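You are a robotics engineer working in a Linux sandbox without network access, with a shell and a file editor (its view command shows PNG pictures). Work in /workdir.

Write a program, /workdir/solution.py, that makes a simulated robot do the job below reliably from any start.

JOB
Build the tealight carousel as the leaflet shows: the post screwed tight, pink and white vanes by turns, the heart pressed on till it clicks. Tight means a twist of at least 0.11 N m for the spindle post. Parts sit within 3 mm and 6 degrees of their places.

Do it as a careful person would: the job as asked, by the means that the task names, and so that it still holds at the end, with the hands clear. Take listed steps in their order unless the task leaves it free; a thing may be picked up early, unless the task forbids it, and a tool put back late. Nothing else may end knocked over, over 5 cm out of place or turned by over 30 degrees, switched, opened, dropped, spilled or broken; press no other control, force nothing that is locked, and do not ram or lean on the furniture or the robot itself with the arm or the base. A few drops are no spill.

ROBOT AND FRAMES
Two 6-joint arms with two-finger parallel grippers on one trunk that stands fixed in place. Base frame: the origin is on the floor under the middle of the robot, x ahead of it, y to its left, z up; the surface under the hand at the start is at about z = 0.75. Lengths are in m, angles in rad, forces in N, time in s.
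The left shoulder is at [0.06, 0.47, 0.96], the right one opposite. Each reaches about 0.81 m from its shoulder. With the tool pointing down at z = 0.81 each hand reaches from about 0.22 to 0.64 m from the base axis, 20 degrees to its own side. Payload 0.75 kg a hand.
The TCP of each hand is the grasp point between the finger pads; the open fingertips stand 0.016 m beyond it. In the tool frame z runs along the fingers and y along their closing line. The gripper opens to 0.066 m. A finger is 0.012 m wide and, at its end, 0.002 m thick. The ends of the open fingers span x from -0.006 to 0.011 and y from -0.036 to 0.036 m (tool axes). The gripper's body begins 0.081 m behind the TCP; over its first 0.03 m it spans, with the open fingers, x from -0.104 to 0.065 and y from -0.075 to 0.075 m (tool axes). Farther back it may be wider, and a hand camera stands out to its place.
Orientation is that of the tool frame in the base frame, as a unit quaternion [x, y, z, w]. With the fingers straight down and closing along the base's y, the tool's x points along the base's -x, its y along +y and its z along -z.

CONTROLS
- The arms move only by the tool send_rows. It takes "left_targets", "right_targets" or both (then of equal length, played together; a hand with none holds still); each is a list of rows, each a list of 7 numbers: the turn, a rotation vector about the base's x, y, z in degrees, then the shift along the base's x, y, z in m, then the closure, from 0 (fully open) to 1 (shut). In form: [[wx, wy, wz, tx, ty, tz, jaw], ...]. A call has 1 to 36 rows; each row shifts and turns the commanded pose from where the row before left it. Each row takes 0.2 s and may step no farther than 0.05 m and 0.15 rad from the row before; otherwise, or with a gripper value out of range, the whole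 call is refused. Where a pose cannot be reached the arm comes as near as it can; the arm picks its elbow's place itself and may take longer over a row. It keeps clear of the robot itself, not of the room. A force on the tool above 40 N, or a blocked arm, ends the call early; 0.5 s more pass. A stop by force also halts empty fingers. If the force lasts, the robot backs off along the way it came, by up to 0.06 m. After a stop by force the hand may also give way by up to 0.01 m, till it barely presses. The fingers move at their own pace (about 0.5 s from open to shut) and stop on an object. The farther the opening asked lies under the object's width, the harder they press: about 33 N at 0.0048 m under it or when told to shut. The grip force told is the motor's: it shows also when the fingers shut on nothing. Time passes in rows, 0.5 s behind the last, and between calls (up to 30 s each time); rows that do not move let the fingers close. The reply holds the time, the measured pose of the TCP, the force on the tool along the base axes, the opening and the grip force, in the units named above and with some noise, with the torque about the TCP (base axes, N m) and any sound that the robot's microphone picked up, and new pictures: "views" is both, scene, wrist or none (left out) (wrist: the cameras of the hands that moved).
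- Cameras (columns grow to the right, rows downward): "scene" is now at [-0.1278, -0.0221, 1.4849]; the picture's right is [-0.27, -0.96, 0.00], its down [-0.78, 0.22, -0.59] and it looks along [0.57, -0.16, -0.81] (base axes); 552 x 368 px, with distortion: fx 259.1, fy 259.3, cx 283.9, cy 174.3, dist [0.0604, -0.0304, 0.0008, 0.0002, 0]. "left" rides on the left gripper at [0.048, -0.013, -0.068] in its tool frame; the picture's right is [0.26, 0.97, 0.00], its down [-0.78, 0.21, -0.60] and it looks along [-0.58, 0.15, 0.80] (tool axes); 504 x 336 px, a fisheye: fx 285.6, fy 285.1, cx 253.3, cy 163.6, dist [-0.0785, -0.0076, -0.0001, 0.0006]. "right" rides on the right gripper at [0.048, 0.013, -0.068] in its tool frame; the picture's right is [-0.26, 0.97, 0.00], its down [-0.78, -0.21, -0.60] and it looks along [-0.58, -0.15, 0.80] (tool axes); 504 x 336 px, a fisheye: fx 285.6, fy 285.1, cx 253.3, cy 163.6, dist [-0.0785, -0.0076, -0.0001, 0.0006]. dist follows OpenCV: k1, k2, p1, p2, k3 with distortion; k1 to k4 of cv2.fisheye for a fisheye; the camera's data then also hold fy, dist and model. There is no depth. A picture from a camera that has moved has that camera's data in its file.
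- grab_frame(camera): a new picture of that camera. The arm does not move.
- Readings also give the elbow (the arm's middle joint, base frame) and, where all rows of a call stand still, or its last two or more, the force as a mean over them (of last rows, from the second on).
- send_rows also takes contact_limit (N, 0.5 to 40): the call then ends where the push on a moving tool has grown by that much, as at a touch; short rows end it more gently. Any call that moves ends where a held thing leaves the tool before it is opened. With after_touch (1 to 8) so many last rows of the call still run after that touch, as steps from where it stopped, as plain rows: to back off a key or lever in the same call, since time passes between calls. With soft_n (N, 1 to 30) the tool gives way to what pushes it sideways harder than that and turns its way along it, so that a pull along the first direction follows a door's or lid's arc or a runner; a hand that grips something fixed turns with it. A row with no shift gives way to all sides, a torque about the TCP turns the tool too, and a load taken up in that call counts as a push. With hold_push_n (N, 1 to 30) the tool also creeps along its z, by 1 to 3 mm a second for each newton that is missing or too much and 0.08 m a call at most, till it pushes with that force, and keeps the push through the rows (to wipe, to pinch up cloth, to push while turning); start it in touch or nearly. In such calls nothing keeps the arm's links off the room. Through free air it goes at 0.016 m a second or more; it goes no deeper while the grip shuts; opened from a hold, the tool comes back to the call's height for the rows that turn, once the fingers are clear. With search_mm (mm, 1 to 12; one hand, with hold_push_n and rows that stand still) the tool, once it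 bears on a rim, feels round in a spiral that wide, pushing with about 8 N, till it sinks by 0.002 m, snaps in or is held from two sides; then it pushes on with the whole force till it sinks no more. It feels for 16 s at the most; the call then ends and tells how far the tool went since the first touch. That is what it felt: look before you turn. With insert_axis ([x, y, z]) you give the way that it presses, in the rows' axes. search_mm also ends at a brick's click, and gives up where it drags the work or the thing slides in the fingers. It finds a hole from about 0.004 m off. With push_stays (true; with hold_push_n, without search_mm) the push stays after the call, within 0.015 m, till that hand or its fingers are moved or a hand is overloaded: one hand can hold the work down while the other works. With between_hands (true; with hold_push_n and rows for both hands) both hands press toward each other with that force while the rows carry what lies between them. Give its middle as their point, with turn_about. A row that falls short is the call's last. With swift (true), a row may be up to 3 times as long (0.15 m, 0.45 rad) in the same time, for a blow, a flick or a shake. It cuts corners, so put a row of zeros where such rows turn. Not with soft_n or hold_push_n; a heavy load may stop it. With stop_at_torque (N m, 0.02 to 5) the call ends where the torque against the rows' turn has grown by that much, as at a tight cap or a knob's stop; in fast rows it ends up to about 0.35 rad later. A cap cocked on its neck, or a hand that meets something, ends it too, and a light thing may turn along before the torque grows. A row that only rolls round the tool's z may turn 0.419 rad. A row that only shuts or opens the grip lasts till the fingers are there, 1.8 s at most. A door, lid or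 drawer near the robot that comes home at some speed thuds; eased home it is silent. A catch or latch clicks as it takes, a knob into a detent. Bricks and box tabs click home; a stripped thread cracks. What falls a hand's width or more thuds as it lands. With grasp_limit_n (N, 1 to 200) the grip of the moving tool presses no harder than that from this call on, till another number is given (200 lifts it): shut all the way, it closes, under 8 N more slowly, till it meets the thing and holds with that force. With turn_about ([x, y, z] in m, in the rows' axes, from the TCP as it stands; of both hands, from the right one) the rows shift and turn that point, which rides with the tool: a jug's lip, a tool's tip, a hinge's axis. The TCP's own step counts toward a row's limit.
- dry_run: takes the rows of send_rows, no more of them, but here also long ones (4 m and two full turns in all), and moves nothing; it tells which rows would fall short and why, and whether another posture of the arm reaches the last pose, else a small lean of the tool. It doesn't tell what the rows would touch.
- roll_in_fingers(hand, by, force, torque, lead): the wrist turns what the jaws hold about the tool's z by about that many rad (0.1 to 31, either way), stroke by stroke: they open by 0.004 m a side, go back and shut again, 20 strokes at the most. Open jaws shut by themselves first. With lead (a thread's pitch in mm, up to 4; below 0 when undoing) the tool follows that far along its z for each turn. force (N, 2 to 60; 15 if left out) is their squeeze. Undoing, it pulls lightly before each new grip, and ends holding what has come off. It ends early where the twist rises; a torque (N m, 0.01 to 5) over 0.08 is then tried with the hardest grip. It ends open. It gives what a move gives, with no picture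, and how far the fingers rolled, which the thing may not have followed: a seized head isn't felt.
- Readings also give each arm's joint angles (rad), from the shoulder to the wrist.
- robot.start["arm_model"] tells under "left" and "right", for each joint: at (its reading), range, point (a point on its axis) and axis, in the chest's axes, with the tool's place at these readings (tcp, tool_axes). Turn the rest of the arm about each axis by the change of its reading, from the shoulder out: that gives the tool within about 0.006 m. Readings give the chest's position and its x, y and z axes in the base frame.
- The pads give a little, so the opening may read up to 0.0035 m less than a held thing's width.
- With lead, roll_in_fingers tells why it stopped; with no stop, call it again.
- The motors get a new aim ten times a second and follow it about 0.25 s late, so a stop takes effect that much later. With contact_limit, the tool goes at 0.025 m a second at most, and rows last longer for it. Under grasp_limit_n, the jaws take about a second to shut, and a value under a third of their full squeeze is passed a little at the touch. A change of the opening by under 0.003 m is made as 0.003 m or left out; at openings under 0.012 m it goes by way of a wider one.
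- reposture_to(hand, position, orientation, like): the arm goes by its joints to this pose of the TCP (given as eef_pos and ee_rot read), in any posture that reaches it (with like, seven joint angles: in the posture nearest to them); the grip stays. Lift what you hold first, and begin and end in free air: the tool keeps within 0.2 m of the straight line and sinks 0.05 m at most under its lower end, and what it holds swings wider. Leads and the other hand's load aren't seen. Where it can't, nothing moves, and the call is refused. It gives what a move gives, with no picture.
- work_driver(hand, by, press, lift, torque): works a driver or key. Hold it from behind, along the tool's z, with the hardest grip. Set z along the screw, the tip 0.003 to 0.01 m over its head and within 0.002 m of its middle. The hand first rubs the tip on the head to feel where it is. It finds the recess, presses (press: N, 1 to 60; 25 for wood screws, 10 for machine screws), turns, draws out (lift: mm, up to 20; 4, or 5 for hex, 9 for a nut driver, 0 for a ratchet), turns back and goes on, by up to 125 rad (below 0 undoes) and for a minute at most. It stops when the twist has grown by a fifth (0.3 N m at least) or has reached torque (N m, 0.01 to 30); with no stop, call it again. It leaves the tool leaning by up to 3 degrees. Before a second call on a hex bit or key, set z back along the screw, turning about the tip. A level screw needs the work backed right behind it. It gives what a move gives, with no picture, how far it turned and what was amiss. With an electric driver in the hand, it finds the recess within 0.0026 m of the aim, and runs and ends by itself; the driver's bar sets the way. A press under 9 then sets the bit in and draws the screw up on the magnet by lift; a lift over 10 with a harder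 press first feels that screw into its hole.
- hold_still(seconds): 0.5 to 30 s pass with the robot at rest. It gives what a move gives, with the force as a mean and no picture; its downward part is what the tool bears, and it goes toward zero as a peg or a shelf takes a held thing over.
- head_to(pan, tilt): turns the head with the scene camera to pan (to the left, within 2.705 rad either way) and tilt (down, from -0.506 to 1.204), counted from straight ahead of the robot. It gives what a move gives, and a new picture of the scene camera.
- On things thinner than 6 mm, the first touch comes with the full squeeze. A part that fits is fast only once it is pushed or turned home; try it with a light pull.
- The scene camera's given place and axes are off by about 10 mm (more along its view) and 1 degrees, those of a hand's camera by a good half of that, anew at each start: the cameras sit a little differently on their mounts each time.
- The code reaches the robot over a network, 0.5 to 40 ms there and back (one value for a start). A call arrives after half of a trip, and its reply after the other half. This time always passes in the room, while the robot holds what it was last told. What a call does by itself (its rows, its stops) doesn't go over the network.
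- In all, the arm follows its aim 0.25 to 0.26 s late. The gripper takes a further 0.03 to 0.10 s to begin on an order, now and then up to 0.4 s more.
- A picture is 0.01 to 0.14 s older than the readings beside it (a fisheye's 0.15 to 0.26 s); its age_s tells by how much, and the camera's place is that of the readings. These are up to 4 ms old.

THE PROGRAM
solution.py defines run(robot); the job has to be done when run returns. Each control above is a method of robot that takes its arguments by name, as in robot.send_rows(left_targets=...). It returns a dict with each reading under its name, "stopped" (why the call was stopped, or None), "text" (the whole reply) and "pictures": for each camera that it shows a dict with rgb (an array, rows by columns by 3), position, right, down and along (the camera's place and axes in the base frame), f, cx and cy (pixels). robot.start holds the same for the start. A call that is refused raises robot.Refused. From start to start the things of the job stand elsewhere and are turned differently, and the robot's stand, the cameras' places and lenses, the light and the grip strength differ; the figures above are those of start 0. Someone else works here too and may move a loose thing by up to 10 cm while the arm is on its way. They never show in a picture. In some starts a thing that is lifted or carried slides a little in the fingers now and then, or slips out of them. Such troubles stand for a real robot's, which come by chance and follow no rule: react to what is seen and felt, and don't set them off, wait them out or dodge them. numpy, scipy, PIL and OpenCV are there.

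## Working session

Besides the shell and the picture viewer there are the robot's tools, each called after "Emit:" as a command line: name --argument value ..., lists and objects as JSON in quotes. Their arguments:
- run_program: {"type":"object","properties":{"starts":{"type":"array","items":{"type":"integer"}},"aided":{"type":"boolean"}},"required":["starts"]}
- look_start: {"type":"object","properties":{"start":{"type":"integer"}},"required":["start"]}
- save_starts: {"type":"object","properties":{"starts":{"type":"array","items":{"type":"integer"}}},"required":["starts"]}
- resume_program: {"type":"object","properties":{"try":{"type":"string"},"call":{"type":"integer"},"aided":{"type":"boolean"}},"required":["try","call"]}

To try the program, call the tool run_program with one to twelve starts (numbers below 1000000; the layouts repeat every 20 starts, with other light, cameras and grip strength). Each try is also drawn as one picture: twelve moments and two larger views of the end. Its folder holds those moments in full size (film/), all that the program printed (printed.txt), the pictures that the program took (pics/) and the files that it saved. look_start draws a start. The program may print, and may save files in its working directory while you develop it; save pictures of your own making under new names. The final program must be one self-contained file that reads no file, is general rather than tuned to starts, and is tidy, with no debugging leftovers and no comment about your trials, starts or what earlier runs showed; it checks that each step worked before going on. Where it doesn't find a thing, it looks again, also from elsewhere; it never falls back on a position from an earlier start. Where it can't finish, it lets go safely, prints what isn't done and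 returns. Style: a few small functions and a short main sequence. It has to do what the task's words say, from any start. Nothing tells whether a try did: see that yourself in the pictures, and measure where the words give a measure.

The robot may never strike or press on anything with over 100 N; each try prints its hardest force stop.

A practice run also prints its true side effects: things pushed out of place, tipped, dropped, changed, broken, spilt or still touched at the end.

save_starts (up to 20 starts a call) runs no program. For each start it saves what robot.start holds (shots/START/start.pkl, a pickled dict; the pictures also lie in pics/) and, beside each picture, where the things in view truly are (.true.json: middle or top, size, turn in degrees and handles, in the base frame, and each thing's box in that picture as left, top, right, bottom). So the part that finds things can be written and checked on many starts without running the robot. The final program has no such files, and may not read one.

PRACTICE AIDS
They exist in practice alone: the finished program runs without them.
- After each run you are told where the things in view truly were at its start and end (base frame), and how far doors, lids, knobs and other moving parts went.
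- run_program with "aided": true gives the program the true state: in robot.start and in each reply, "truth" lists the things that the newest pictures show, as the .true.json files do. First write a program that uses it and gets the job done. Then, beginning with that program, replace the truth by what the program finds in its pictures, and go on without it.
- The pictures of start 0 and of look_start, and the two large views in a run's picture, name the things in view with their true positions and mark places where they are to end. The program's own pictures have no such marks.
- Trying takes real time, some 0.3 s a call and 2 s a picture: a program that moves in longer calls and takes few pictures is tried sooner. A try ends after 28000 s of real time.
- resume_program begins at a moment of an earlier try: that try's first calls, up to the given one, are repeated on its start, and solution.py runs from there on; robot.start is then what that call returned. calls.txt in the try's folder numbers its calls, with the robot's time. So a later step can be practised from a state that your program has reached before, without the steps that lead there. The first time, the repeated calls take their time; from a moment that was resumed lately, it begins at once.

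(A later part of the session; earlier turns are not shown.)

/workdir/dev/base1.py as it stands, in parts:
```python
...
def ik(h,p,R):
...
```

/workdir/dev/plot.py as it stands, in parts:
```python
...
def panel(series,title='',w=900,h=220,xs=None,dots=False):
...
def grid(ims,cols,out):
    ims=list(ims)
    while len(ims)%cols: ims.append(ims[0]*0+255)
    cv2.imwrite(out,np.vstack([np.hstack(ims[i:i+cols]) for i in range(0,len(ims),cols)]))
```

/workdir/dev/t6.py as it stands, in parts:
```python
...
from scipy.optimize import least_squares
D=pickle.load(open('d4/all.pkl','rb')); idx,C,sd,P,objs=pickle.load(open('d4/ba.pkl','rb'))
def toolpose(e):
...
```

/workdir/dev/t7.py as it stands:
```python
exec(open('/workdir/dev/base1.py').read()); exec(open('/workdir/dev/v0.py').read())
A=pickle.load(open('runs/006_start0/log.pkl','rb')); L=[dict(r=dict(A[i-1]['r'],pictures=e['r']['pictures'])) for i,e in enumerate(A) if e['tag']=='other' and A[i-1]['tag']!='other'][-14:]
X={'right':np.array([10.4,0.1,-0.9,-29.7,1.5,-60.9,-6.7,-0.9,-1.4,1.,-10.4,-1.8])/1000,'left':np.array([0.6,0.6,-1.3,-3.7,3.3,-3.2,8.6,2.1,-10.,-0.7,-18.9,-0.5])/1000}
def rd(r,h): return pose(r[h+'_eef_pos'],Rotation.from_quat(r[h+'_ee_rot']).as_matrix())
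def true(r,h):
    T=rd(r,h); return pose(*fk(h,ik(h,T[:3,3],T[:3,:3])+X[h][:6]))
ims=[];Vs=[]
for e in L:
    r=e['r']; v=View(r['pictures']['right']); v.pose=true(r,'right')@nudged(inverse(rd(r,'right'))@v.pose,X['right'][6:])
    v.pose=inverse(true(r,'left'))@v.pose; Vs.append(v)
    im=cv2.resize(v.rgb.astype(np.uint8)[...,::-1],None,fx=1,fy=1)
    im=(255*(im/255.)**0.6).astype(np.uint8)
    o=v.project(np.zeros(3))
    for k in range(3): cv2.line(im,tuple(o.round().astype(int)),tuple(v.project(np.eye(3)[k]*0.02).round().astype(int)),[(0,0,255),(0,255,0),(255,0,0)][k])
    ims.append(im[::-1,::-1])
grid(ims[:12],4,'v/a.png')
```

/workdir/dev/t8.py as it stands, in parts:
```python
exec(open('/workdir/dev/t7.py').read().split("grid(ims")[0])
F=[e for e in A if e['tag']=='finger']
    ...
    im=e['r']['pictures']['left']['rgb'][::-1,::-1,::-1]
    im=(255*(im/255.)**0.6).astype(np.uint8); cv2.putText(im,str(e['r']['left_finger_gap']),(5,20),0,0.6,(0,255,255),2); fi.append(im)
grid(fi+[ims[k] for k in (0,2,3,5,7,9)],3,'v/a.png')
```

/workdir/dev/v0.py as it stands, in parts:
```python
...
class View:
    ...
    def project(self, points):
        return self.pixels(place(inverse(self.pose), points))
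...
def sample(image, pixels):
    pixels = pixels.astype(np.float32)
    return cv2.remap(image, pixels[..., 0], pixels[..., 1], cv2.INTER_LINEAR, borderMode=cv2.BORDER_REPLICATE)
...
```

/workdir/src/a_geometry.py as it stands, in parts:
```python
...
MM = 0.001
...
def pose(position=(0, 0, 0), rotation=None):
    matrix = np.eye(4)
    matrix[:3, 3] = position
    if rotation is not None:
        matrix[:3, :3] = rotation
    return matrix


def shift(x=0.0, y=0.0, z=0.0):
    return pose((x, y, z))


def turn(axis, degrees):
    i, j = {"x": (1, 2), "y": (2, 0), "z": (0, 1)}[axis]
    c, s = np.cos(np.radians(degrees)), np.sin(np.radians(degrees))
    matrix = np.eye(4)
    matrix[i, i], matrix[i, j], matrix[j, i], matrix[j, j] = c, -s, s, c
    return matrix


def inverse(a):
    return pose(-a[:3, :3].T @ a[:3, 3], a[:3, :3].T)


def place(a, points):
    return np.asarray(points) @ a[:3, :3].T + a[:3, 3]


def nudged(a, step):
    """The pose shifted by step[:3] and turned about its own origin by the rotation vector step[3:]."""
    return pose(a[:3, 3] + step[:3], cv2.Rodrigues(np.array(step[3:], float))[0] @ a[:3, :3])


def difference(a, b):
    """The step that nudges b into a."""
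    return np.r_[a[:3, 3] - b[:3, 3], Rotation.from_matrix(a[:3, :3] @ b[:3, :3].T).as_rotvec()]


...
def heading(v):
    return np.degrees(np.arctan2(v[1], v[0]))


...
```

View /workdir/v/a.png

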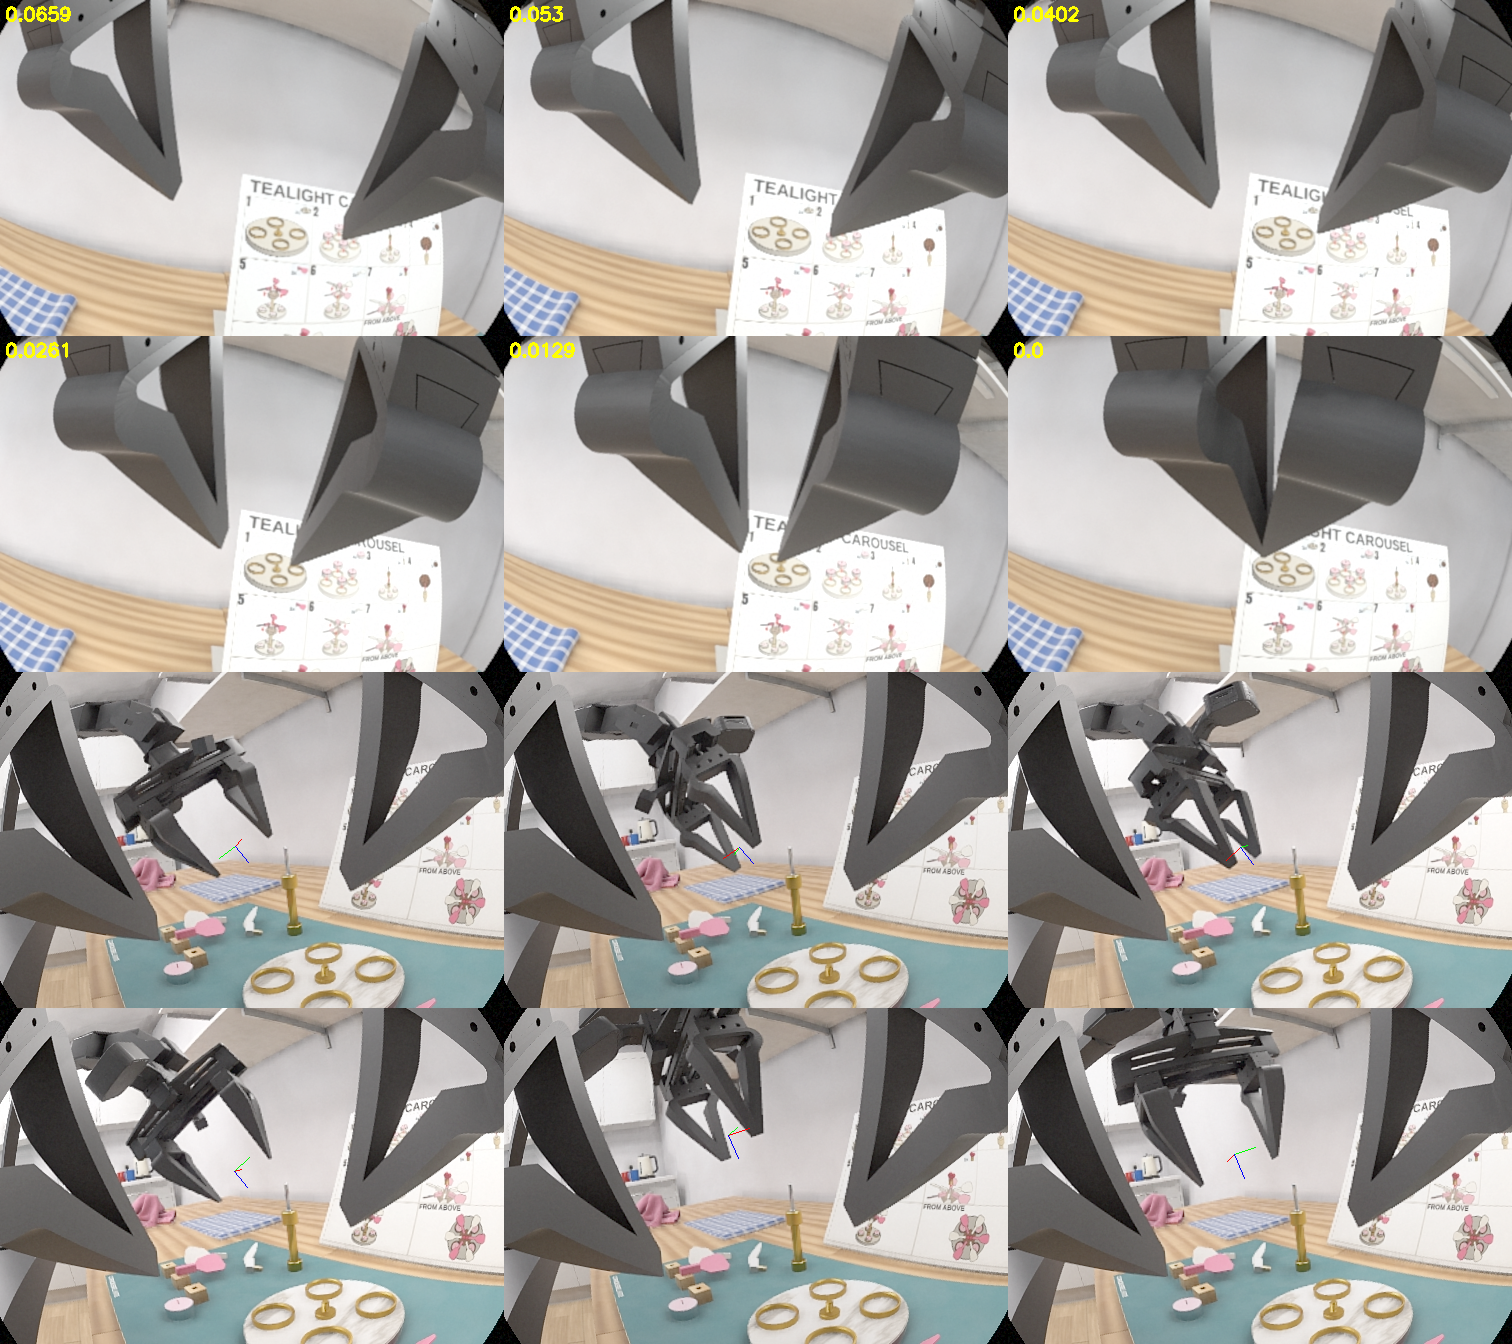

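```bash
cd /workdir; rm -f v/*.png; cat > dev/t9.py <<'E'
exec(open('/workdir/dev/t7.py').read().split("ims=[]")[0])
D=pickle.load(open('d4/all.pkl','rb'))
def own(r,h,pic):
    v=View(pic); v.pose=nudged(inverse(rd(r,h))@v.pose,X[h][6:]); return v
F=[(own(e['r'],'left',e['r']['pictures']['left']),e['r']['left_finger_gap']) for e in A if e['tag']=='finger']
G=[(own(D[i]['r'],'right',D[i]['pic']),D[i]['r']['right_finger_gap']) for i in range(33,39)]
def rect(v,y,s=5,x0=-35,x1=45,z0=-70,z1=25):
    xs,zs=np.meshgrid(np.arange(x0,x1,1/s),np.arange(z0,z1,1/s))
    P=np.stack([xs*MM,np.full_like(xs,y),zs*MM],-1)
    im=sample(v.rgb,v.project(P))[...,::-1]; im=(255*(im/255.)**0.6).astype(np.uint8).copy()
    for x in range(-30,x1,10): cv2.line(im,((x-x0)*s,0),((x-x0)*s,999),(0,255,255) if x==0 else (255,120,0)); cv2.putText(im,str(x),((x-x0)*s,12),0,.4,(0,0,255))
    for z in range(z0,z1,10): cv2.line(im,(0,(z-z0)*s),(999,(z-z0)*s),(0,255,255) if z==0 else (255,120,0)); cv2.putText(im,str(z),(0,(z-z0)*s),0,.4,(0,0,255))
    return im
if __name__=='__main__':
  print(F[0][0].pose,G[0][0].pose)
  grid([rect(v,s*g/2) for v,g in (F[0],F[2],G[0],G[1]) for s in (1,-1)],4,'v/a.png')
E
python dev/t9.py
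```

```text
[[ 0.257  -0.7651 -0.5905  0.056 ]
 [ 0.9664  0.205   0.155  -0.0105]
 [ 0.0024 -0.6105  0.792  -0.0774]
 [ 0.      0.      0.      1.    ]] [[-0.2548 -0.7706 -0.5842  0.0413]
 [ 0.967  -0.2051 -0.1512  0.0115]
 [-0.0033 -0.6034  0.7974 -0.0687]
 [ 0.      0.      0.      1.    ]]
```

View /workdir/v/a.png

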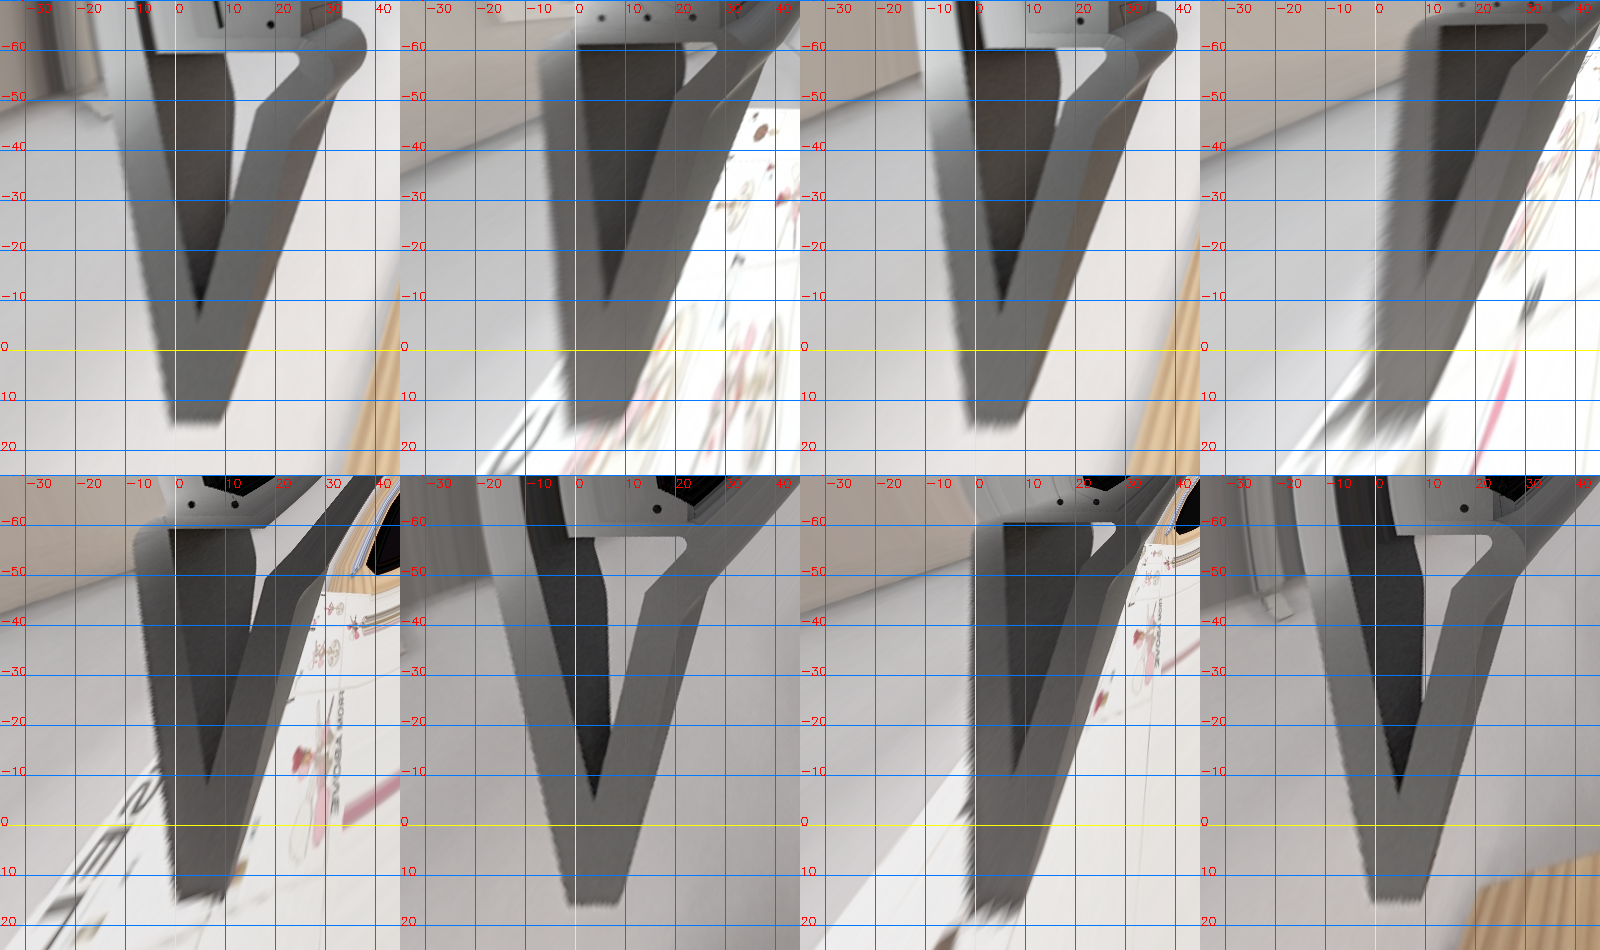

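```bash
cd /workdir; rm -f v/*.png; cat > dev/t10.py <<'E'
exec(open('/workdir/dev/t7.py').read().split("grid(ims")[0])
xs,ys,zs=np.arange(-130,90,2.),np.arange(-90,90,2.),np.arange(-200,30,2.)
P=np.stack(np.meshgrid(xs,ys,zs,indexing='ij'),-1)
cnt=np.zeros(P.shape[:3],int); seen=np.zeros(P.shape[:3],int)
for v in Vs:
    px=v.project(P.reshape(-1,3)*MM).round().astype(int)
    ins=(px[:,0]>=0)&(px[:,0]<504)&(px[:,1]>=0)&(px[:,1]<336)
    g=v.rgb.mean(2); light=(g>125)|((v.rgb.max(2)-v.rgb.min(2))>30)
    o=np.zeros(len(px),bool); o[ins]=light[px[ins,1],px[ins,0]]
    cnt+=o.reshape(cnt.shape); seen+=ins.reshape(cnt.shape)
occ=(cnt==0)
def show(m,a,b,s=3):
    im=cv2.resize((255-np.clip(m.T*12+(m.T>0)*60,0,255)).astype(np.uint8),None,fx=2*s,fy=2*s,interpolation=cv2.INTER_NEAREST); im=cv2.cvtColor(im,cv2.COLOR_GRAY2BGR)
    for x in range(-200,100,20):
        u=int((x-a[0]+1)*s); w=int((x-b[0]+1)*s)
        cv2.line(im,(u,0),(u,999),(255,150,0)); cv2.putText(im,str(x),(u,12),0,.4,(0,0,255)); cv2.line(im,(0,w),(999,w),(255,150,0)); cv2.putText(im,str(x),(0,w),0,.4,(0,0,255))
    return im
cv2.imwrite('v/a.png',np.hstack([show(occ.sum(1),xs,zs),show(occ.sum(0),ys,zs),show(occ[:,np.abs(ys)>34].sum(1),xs,zs)[:,240:]]))
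r=A[3]['r']; print({k:v for k,v in L[0]['r']['pictures']['right'].items() if k!='rgb'}); print(A[0]['r']['text'])
E
python dev/t10.py
```

```text
{'position': array([ 0.3102, -0.2385,  0.9336]), 'right': array([-0.7775,  0.5945,  0.2049]), 'down': array([ 0.2094, -0.0624,  0.9759]), 'along': array([ 0.593 ,  0.8017, -0.076 ]), 'f': 285.6, 'cx': 253.3, 'cy': 163.6, 'fy': 285.1, 'dist': array([-0.0785, -0.0076, -0.0001,  0.0006]), 'model': 'fisheye', 'age_s': 0.208}
time: 1.9
left_eef_pos: [0.352, 0.0029, 0.9702]
left_ee_rot: [0.003, 1.0, 0.012, -0.007]
left_ft_force: [-7.8, 12.9, -4.4]
left_wrist_torque: [-0.03, -0.08, -0.01]
left_finger_gap: 0.0659
left_gripper_force: 0.0
left_joint angles: [1.012, 0.824, 0.0, 0.581, 0.0, 1.765, 1.005]
left_elbow: [0.1981, 0.249, 1.12]
right_eef_pos: [0.4234, -0.2532, 1.0076]
right_ee_rot: [-0.304, 0.919, 0.235, 0.094]
right_ft_force: [1.4, -1.1, 3.7]
right_wrist_torque: [-0.11, 0.1, -0.03]
right_finger_gap: 0.0659
right_gripper_force: 0.1
right_joint angles: [0.323, 0.087, 0.0, 1.724, 0.513, 1.175, -0.482]
right_elbow: [0.1412, -0.4431, 1.254]
right joints allow a turn about the tool's z of: [3.491, -2.443]
chest position: [0.0, -0.0001, 0.9601]
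chest axes: [[1.0, 0.0, 0.0], [0.0, 1.0, 0.0], [0.0, 0.0, 1.0]]
head pan, tilt: [-0.272, 0.939]
```

View /workdir/v/a.png

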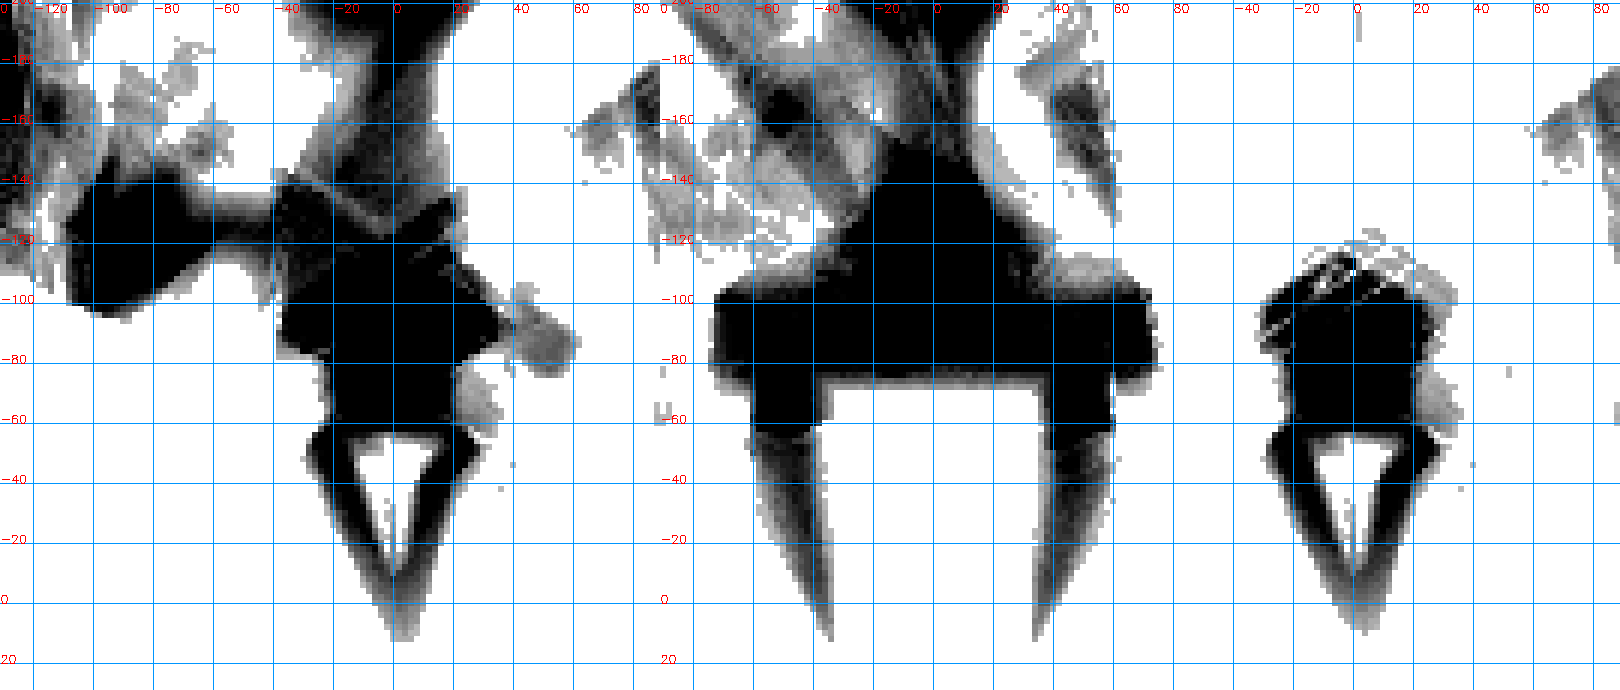

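```bash
cd /workdir
cat > dev/x1.py <<'E'
exec(open('/workdir/src/a_geometry.py').read())
import pickle,time
np.set_printoptions(precision=2, suppress=True, linewidth=200)
SHOULDER={'left':np.array([.06,.47,.96]),'right':np.array([.06,-.47,.96])}
UPPER,FORE,HAND=0.30594,0.3,0.1997
def forward(side,q):
    return pose(SHOULDER[side])@turn('z',q[0])@turn('y',q[1])@shift(z=UPPER)@turn('y',q[2])@shift(z=FORE)@turn('z',q[3])@turn('y',q[4])@turn('z',q[5])@shift(z=HAND)
def joints(side,tool):
    wrist=place(tool,[0,0,-HAND])-SHOULDER[side]
    elbow=np.arccos(np.clip((wrist@wrist-UPPER**2-FORE**2)/(2*UPPER*FORE),-1,1))
    lean=np.arctan2(np.hypot(*wrist[:2]),wrist[2])-np.arctan2(FORE*np.sin(elbow),UPPER+FORE*np.cos(elbow))
    rest=inverse(turn('z',heading(wrist))@turn('y',np.degrees(lean+elbow)))@tool
    return np.r_[heading(wrist),np.degrees([lean,elbow,np.arctan2(rest[1,2],rest[0,2]),np.arccos(rest[2,2].clip(-1,1)),np.arctan2(rest[2,1],-rest[2,0])])]
def aim(p,az,tilt,roll=0): return pose(p)@turn('z',az)@turn('y',180-tilt)@turn('z',roll)
def log(*a): print(*a,file=open('log.txt','a'))
LOG=[]
class Arm:
    def __init__(s,robot,side):
        s.robot,s.side=robot,side; s.read(robot.start); s.command=s.pose.copy(); s.jaw=0
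        s.play=np.c_[np.zeros(6),np.degrees([.007,.012,.010,.007,.004,.008])]
        s.doubt=np.array([np.diag([1.,.02])]*6)
    def read(s,r):
        s.reply=r; s.pose=pose(r[s.side+'_eef_pos'],Rotation.from_quat(r[s.side+'_ee_rot']).as_matrix()); s.q=joints(s.side,s.pose)
    def send(s,qs):
        rows=[]
        for q in qs:
            T=forward(s.side,q); d=difference(T,s.command); s.command=T
            rows.append([*np.degrees(d[3:]),*d[:3],s.jaw])
        for k in range(0,len(rows),36): s.read(s.robot.send_rows(**{s.side+'_targets':np.array(rows[k:k+36]).tolist()}))
    def go(s,T,hold=2,tag=''):
        d=difference(T,s.pose); n=int(max(np.linalg.norm(d[:3])/.035,np.linalg.norm(d[3:])/.1))+1
        q0=s.q; goal=joints(s.side,T); qs=[];last=q0
        for k in range(1,n+1):
            q=joints(s.side,nudged(s.pose,d*k/n)); way=np.sign(q-last)*(np.abs(q-last)>0.012); last=q
            qs.append(q+s.play[:,0]+way*s.play[:,1])
        t=time.time(); push=qs[-1]
        s.send(qs+[push]*hold+[goal+s.play[:,0]])
        for j in range(6):
            s.doubt[j]+=np.diag([(0.004*np.linalg.norm(goal-q0))**2+1e-4,1e-5])
            if way[j]:
                H=np.array([1,way[j]]); K=s.doubt[j]@H/(H@s.doubt[j]@H+(0.03 if n==1 else 0.06)**2)
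                s.play[j]+=K*(goal[j]-s.q[j]); s.doubt[j]-=np.outer(K,H@s.doubt[j])
        e=difference(s.pose,T)
        log(tag,n,'err',e[:3]*1000,np.degrees(e[3:]),'want',goal-q0,'miss',s.q-goal,'b',s.play[:,0],'w',s.play[:,1],'F',s.reply[s.side+'_ft_force'],round(time.time()-t,2))
        LOG.append(dict(tag=tag,n=n,T=T,q0=q0,goal=goal,q=s.q,push=push,play=s.play.copy(),way=way,e=e,r=s.reply))
        return e
def run(robot):
    rng=np.random.default_rng(0)
    R=Arm(robot,'right')
    for p,az,t in [([.47,-.10,.91],42,35),([.45,-.1,.83],42,38),([.45,-.3,.82],20,10),([.47,-.10,.91],55,30)]:
        T=aim(p,az,t)
        for k in range(5): R.go(T,tag=f'big{k}')
        for m in range(5):
            T=nudged(T,np.r_[rng.normal(0,1,3)*MM,rng.normal(0,.003,3)])
            for k in range(3): R.go(T,tag=f'small{k}')
        for m in range(6):
            T=shift(z=-2*MM)@T; R.go(T,tag='down')
        R.read(robot.hold_still(seconds=10)); log('after 10 s',difference(R.pose,T)*1000)
    pickle.dump(LOG,open('log.pkl','wb'))
E
cp dev/x1.py solution.py
```

```text
(no output)
```

Emit:
run_program --starts '[0]' --aided true

```text
start 0: the program ran to its end; ended at 187 s after 108 calls; force stops 0; side effects: none; picture: runs/007_start0/film.png
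truly, at the start (base frame, m): pink tealight middle [0.386, 0.081, 0.77], turned -117.0 degrees; pink tealight middle [0.346, -0.031, 0.77], turned -105.0 degrees; pink tealight middle [0.318, -0.108, 0.77], turned -34.0 degrees; pink tealight middle [0.305, -0.192, 0.77], turned 0.0 degrees; rotor hub middle [0.543, -0.379, 0.768], turned -10.0 degrees; pink vane middle [0.459, -0.179, 0.77], turned -10.0 degrees; white vane middle [0.552, 0.16, 0.77], turned 55.0 degrees; pink vane middle [0.456, 0.167, 0.78], turned 0.0 degrees; white vane middle [0.515, -0.29, 0.77], turned 7.0 degrees; pink vane middle [0.449, -0.438, 0.766], turned -162.0 degrees; white vane middle [0.501, 0.248, 0.77], turned 149.0 degrees; spindle post middle [0.58, 0.085, 0.828], turned -90.0 degrees; heart finial middle [0.378, -0.389, 0.767], turned -99.0 degrees; carousel kit board middle [0.47, -0.065, 0.764], turned -90.0 degrees; carousel plinth middle [0.49, -0.065, 0.775], turned -90.0 degrees
truly, at the end (base frame, m): pink tealight middle [0.386, 0.081, 0.77], turned -117.0 degrees; pink tealight middle [0.346, -0.031, 0.77], turned -105.0 degrees; pink tealight middle [0.318, -0.108, 0.77], turned -34.0 degrees; pink tealight middle [0.305, -0.192, 0.77], turned 0.0 degrees; rotor hub middle [0.543, -0.379, 0.768], turned -10.0 degrees; pink vane middle [0.459, -0.179, 0.77], turned -10.0 degrees; white vane middle [0.552, 0.16, 0.77], turned 55.0 degrees; pink vane middle [0.456, 0.167, 0.78], turned 0.0 degrees; white vane middle [0.515, -0.29, 0.77], turned 7.0 degrees; pink vane middle [0.449, -0.438, 0.766], turned -162.0 degrees; white vane middle [0.501, 0.248, 0.77], turned 149.0 degrees; spindle post middle [0.58, 0.085, 0.828], turned -90.0 degrees; heart finial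 middle [0.378, -0.389, 0.767], turned -99.0 degrees; carousel plinth middle [0.49, -0.065, 0.775], turned -90.0 degrees; carousel kit board middle [0.47, -0.065, 0.764], turned -90.0 degrees; carousel leaflet middle [0.789, -0.062, 0.883], turned -93.0 degrees
```

```bash
cd /workdir; python - <<'E'
import pickle,numpy as np
np.set_printoptions(precision=2, suppress=True, linewidth=200)
L=pickle.load(open('runs/007_start0/log.pkl','rb'))
for t in ['big0','big1','big2','big3','big4','small0','small1','small2','down']:
    E=np.array([l['e'] for l in L if l['tag']==t]); print(t,np.sqrt((E[:,:3]**2).mean(0))*1000,np.degrees(np.sqrt((E[:,3:]**2).mean(0))), 'max',np.abs(E[:,:3]).max()*1000)
E
grep after runs/007_start0/log.txt; sed -n 28,52p runs/007_start0/log.txt | cut -c1-260 | sed 's/  */ /g'
```

```text
big0 [1.77 2.3  5.56] [0.42 0.52 0.53] max 7.099999999999995
big1 [1.69 2.11 1.38] [0.33 0.15 0.54] max 3.699999999999995
big2 [0.79 1.32 1.01] [0.31 0.27 0.24] max 2.0000000000000018
big3 [0.99 0.76 1.47] [0.23 0.29 0.07] max 2.0999999999999908
big4 [0.87 0.56 1.04] [0.18 0.23 0.18] max 1.6000000000000458
small0 [1.04 1.09 0.99] [0.25 0.22 0.2 ] max 2.532104863291307
small1 [1.01 0.68 0.88] [0.19 0.25 0.15] max 2.426378131093365
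small2 [0.73 0.6  0.59] [0.14 0.2  0.15] max 1.8533580394137772
down [0.77 0.74 0.79] [0.16 0.19 0.16] max 1.6812574449145412
after 10 s [-1.02  0.57  0.88  1.23  1.78  3.22]
after 10 s [ 1.2   0.35  0.12 -1.07 -4.83 -2.21]
after 10 s [ 0.08 -0.67  0.34  1.68  2.42 -2.59]
after 10 s [ 1.15  1.06  1.16  6.01 -3.65  1.08]
big0 2 err [-1.1 2.9 1.7] [ 0.19 -0.12 0.45] want [ 1.51 4.56 9.2 -7.09 -16.49 8.73] miss [ 0.24 -0.08 -0.18 1.19 0.01 -1.31] b [-0.01 -0.12 -0.89 -1.57 0.53 1.66] w [0.22 0.72 0.42 0.38 0.19 0.06] F [1.0, 3.1, -1.2] 1.51
big1 1 err [-1.8 -1. -1.4] [ 0.02 0.13 -0.07] want [-0.24 0.08 0.18 -1.19 -0.01 1.31] miss [ 0.05 -0.08 0.48 -0.27 -0.31 0.44] b [-0.05 -0.06 -1.25 -1.37 0.77 1.34] w [0.22 0.72 0.41 0.37 0.19 0.05] F [-2.3, -1.3, -1.1] 0.97
big2 1 err [-0.2 -2. -2. ] [-0.58 0.17 -0.26] want [-0.05 0.08 -0.48 0.27 0.31 -0.44] miss [ 0.01 0.11 0.03 -2.17 0.44 2.17] b [-0.05 -0.11 -1.26 -0.36 0.56 0.33] w [0.22 0.72 0.42 0.62 0.13 0.3 ] F [-2.9, -5.0, 0.0] 1.43
big3 1 err [1. 1. 2.1] [ 0.34 -0.41 -0.03] want [-0.01 -0.11 -0.03 2.17 -0.44 -2.17] miss [ 0.02 -0.13 -0.01 -0.8 -0.38 0.82] b [-0.05 -0.05 -1.26 -0.04 0.71 0.01] w [0.22 0.7 0.42 0.68 0.1 0.35] F [1.0, -0.7, -1.1] 1.11
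big4 1 err [-0.7 -0.4 -0.8] [-0.11 0.39 -0.36] want [-0.02 0.13 0.01 0.8 0.38 -0.82] miss [ 0.06 0.03 -0.06 -0.35 0.41 0.79] b [-0.08 -0.06 -1.26 0.08 0.57 -0.25] w [0.22 0.69 0.42 0.69 0.05 0.39] F [-3.6, -2.6, -1.9] 1.42
small0 1 err [0.31 1.01 0.36] [ 0.39 -0. 0.12] want [-0.04 -0.14 0.32 0.82 -0.61 -1.22] miss [-0.07 0.05 -0.04 2.12 -0.32 -2.07] b [-0.06 -0.08 -1.24 -0.59 0.67 0.4 ] w [0.22 0.7 0.42 0.61 0.02 0.31] F [-0.6, -0.1, -0.3] 0.97
small1 1 err [ 0.61 -0.59 0.06] [-0.11 -0.23 0.32] want [ 0.07 -0.05 0.04 -2.12 0.32 2.07] miss [-0.12 -0.01 0.07 0.46 -0.17 -0.95] b [-0. -0.07 -1.27 -0.77 0.73 0.77] w [0.24 0.7 0.41 0.67 0.04 0.42] F [-2.2, -1.5, -1.4] 0.88
small2 1 err [-0.29 -0.69 -0.44] [-0.18 0.17 0.08] want [ 0.12 0.01 -0.07 -0.46 0.17 0.95] miss [-0.06 -0.01 0. 0.73 0.24 -0.84] b [ 0.02 -0.07 -1.27 -1. 0.66 1.03] w [0.25 0.7 0.42 0.72 0.02 0.49] F [-2.8, -1.8, -1.6] 1.07
small0 1 err [1.86 1.44 2.08] [ 0.11 -0.23 0.06] want [ 0.02 -0.2 0.38 0.34 -0.77 -0.42] miss [-0.02 0.03 -0.46 0.1 0.2 -0.22] b [ 0.02 -0.08 -1.13 -1.03 0.59 1.1 ] w [0.25 0.7 0.45 0.71 0.04 0.47] F [2.1, 0.9, -0.7] 1.72
small1 1 err [0.26 0.84 0.38] [-0.02 0.11 0.07] want [ 0.02 -0.03 0.46 -0.1 -0.2 0.22] miss [ 0.02 0.06 -0.28 0.8 0.3 -0.79] b [ 0.02 -0.1 -1.05 -1.26 0.51 1.33] w [0.25 0.71 0.47 0.78 0.07 0.53] F [-1.3, 0.4, -0.7] 1.36
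small2 1 err [ 0.06 -0.06 -0.12] [-0.02 0.11 0.07] want [-0.02 -0.06 0.28 -0.8 -0.3 0.79] miss [-0.05 0.02 -0.07 0.99 0.13 -1.04] b [ 0.04 -0.1 -1.03 -1.53 0.47 1.62] w [0.24 0.71 0.47 0.85 0.07 0.6 ] F [-1.3, 0.4, -1.7] 1.31
small0 1 err [-1.08 -0.14 -1.19] [ 0.25 0.18 -0.14] want [-0.15 0.16 -0.48 2.45 0.41 -2.72] miss [ 0.01 0.03 0.28 0.93 -0.36 -0.61] b [ 0.03 -0.11 -1.14 -1.89 0.61 1.85] w [0.24 0.7 0.5 0.76 0.11 0.54] F [0.8, 1.2, -1.2] 1.4
small1 1 err [2.12 1.56 2.11] [ 0.28 -0.59 -0.11] want [-0.01 -0.03 -0.28 -0.93 0.36 0.61] miss [ 0.06 0.03 -0.25 -2.07 -0.37 2.06] b [ 0.01 -0.12 -1.06 -1.21 0.73 1.17] w [0.25 0.71 0.49 0.59 0.13 0.37] F [3.7, 3.4, 0.3] 1.54
small2 1 err [-0.18 -0.44 -0.19] [ 0.02 0.09 -0.11] want [-0.06 -0.03 0.25 2.07 0.37 -2.06] miss [-0.02 -0.03 0.08 0.04 0.01 0.07] b [ 0.02 -0.11 -1.09 -1.23 0.73 1.15] w [0.24 0.7 0.48 0.59 0.13 0.38] F [1.3, 0.4, -1.2] 0.95
small0 1 err [-1.38 -0.26 -1.25] [-0.25 0.1 0.38] want [ 0.01 0.3 -0.76 -0.1 0.55 -0.21] miss [ 0.04 0.02 0.15 0.79 0.06 -1.13] b [ 0.02 -0.12 -1.14 -1.48 0.71 1.5 ] w [0.24 0.7 0.49 0.65 0.13 0.31] F [-1.5, -0.6, -0.2] 0.75
small1 1 err [1.52 0.64 1.65] [ 0.14 -0.1 -0.13] want [-0.04 -0.02 -0.15 -0.79 -0.06 1.13] miss [-0.05 -0.02 -0.31 -0.07 0.15 0.14] b [ 0.04 -0.11 -1.05 -1.46 0.65 1.45] w [0.24 0.7 0.47 0.65 0.15 0.3 ] F [2.8, 2.2, -1.6] 1.0
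small2 1 err [-0.18 -0.46 -0.55] [-0.13 0.19 -0.06] want [ 0.05 0.02 0.31 0.07 -0.15 -0.14] miss [-0.02 0.03 -0.04 0.12 0.23 -0.07] b [ 0.05 -0.12 -1.03 -1.5 0.59 1.47] w [0.25 0.7 0.48 0.64 0.17 0.29] F [0.5, 0.2, -0.2] 1.55
small0 1 err [ 1.9 -1.95 0.22] [-0.18 -0.48 0.07] want [ 0.24 -0.2 0.38 -1.91 -0.61 2.07] miss [-0.22 -0.04 0.16 -1.47 -0.32 0.95] b [ 0.13 -0.11 -1.09 -1. 0.7 1.14] w [0.27 0.69 0.47 0.53 0.15 0.21] F [1.0, 1.4, -0.2] 1.11
small1 1 err [-0.4 -0.35 -0.48] [0.13 0.42 0.04] want [ 0.22 0.04 -0.16 1.47 0.32 -0.95] miss [-0.16 0.01 -0.01 2.91 0.19 -2.8 ] b [ 0.18 -0.11 -1.08 -1.98 0.63 2.06] w [ 0.28 0.69 0.47 0.27 0.13 -0.02] F [-1.1, 1.5, -1.5] 0.89
small2 1 err [-0.6 -0.05 -0.38] [-0.18 0.02 0.25] want [ 0.16 -0.01 0.01 -2.91 -0.19 2.8 ] miss [ 0.02 -0. 0.02 0.42 0.12 -0.67] b [ 0.17 -0.11 -1.09 -2.14 0.58 2.33] w [0.27 0.69 0.46 0.3 0.14 0.03] F [-0.2, 1.3, -2.5] 1.09
down 1 err [ 0.8 -0.95 -0.28] [-0.08 -0.33 0.01] want [-0.02 0.26 0.01 -0.59 -0.41 0.84] miss [-0.07 0.01 0.16 -1.46 -0.33 1.21] b [ 0.19 -0.12 -1.14 -1.66 0.69 1.93] w [ 0.27 0.69 0.46 0.23 0.12 -0.03] F [-1.5, -1.9, -1.3] 1.64
down 1 err [-1. -0.35 -1.38] [-0.15 0.35 -0.2 ] want [ 0.07 0.25 -0.13 1.28 0.04 -1.03] miss [ 0.07 0.08 0. -0.25 0.28 0.54] b [ 0.17 -0.15 -1.14 -1.57 0.6 1.74] w [0.26 0.69 0.46 0.25 0.09 0.03] F [-3.2, -3.1, -1.5] 1.09
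down 1 err [-0.2 -0.65 0.12] [-0.06 0.11 -0.19] want [-0.07 0.18 0.03 0.05 -0.57 -0.34] miss [-0. -0.08 0.06 -0.52 0.16 0.68] b [ 0.17 -0.12 -1.16 -1.42 0.55 1.54] w [0.26 0.69 0.45 0.29 0.1 0.07] F [-2.0, -3.0, -1.7] 0.97
down 1 err [0.5 0.65 1.12] [ 0.07 -0.11 0.06] want [ 0. 0.35 -0.03 0.31 -0.44 -0.47] miss [ 0.01 -0.05 -0.13 0.1 0.05 -0.15] b [ 0.17 -0.1 -1.12 -1.45 0.54 1.58] w [0.26 0.69 0.44 0.29 0.11 0.07] F [-0.7, -0.2, -0.9] 1.09
down 1 err [0. 1.05 0.62] [ 0.18 -0.11 0.13] want [-0.01 0.31 0.16 -0.32 -0.34 0.38] miss [ 0.04 -0. -0.05 0.69 -0.16 -0.72] b [ 0.17 -0.1 -1.11 -1.66 0.58 1.8 ] w [0.26 0.69 0.44 0.36 0.1 0.14] F [-0.8, 0.6, -1.6] 1.49
```

```bash
cd /workdir; rm -f v/*.png; python - <<'E'
import pickle,numpy as np
exec(open('dev/plot.py').read())
np.set_printoptions(precision=2, suppress=True, linewidth=200)
L=pickle.load(open('runs/007_start0/log.pkl','rb'))
for i in (0,26,52,78): print(L[i]['goal'])
ims=[]
for seg in (slice(0,26),slice(52,78)):
  S=L[seg]; 
  for j in range(6):
    g=np.array([l['goal'][j] for l in S]); q=np.array([l['q'][j] for l in S]); p=np.array([l['push'][j] for l in S])
    rj=np.degrees([np.delete(l['r']['right_joint angles'],2)[j] for l in S])+[0,11.31,-11.31,0,0,0][j]
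    ims.append(panel([g,q,p,rj],f'j{j} red goal green q blue push yellow read',w=520,h=210))
grid([ims[k] for k in (0,1,2,3,4,5,6,7,8,9,10,11)],3,'v/a.png')
E
```

```text
[42.08 34.22 83.46 -0.1  27.32  0.16]
[43.94 40.12 93.4  -8.01  8.58  9.45]
[23.87 33.07 98.66 -1.08 38.29  4.66]
[ 39.25  36.48  77.73  12.9   37.43 -24.03]
```

View /workdir/v/a.png

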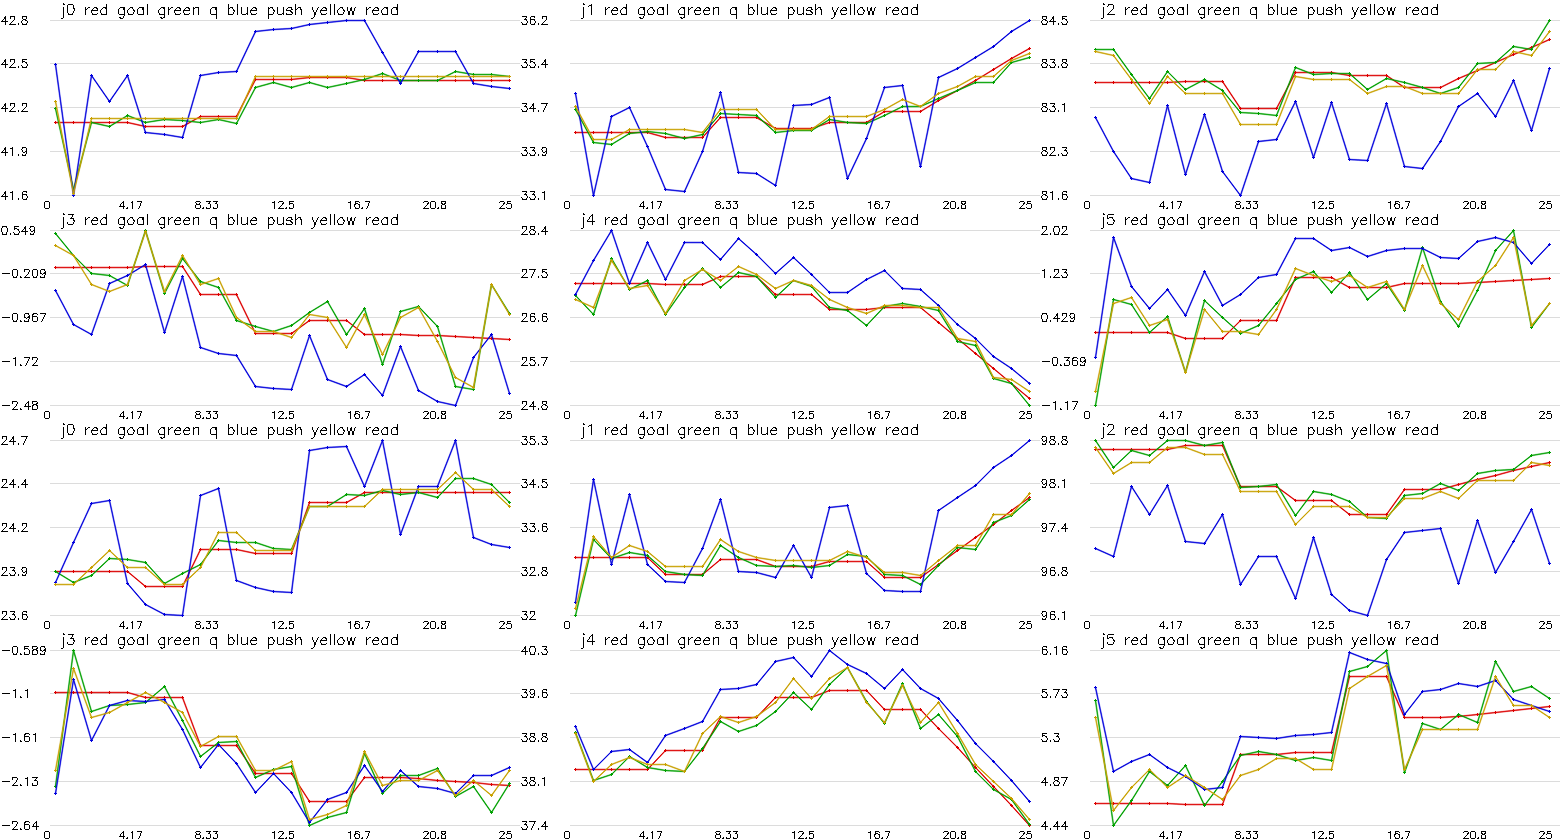

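```bash
cd /workdir; rm -f v/*.png; cat dev/t1.py | head -30; python - <<'E'
import pickle,numpy as np
exec(open('dev/base1.py').read());exec(open('dev/plot.py').read())
L=pickle.load(open('runs/005_start0/log.pkl','rb'))
import itertools
print([(k,len(list(g))) for k,g in itertools.groupby(l['tag'] for l in L)])
S=[l for l in L if l['h']=='right'][5:150]
c=np.degrees([ik('right',l['p'],l['R']) for l in S]); q=np.degrees([np.delete(l['r']['right_joint angles'],2) for l in S])
grid([panel([c[:,j],q[:,j]],f'j{j} red cmd green read',w=780,h=250) for j in range(6)],2,'v/a.png')
E
```

```text
exec(open('/workdir/dev/v0.py').read()); exec(open('/workdir/dev/ba.py').read())
D=pickle.load(open('d4/all.pkl','rb'))
S=plinth(); V=[]; T0=shift(.49,-.065,.777)
for e in D[:11]:
    v=View(e['pic'])
    T,q,sd=fit([v],S,shift(-.004,-.008,-.004)@T0@turn('z',-4.5),[.02]*3+[.1]*3,(30,20,12,8,5,3,2))
    v.pose=T0@inverse(T)@v.pose; V.append(v); print(round(q,2),end=' ')
P={'plinth':defaults(plinth)}
bundle(V,[obj('plinth',T0)],{'plinth':plinth},P,[('plinth',k) for k in P['plinth'] if k!='R'],reaches=(6,4,3,2,2))
S=plinth(**P['plinth'])
for v,e in zip(V,D):
    d=difference(v.pose,View(e['pic']).pose); print((d[:3]*1000).round(1),np.degrees(d[3:]).round(2),(v.sd*1000).round(2))
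grid([draw(V[i],[(S,T0)],3,(800,520)) for i in (2,8)],2,'v/a.png')
pickle.dump([v.pose for v in V],open('d4/plinthposes.pkl','wb'))
[('', 2), ('arrive', 1), ('wait', 8), ('rad', 40), ('tan', 40), ('z', 40), ('roll', 24), ('pitch', 24)]
```

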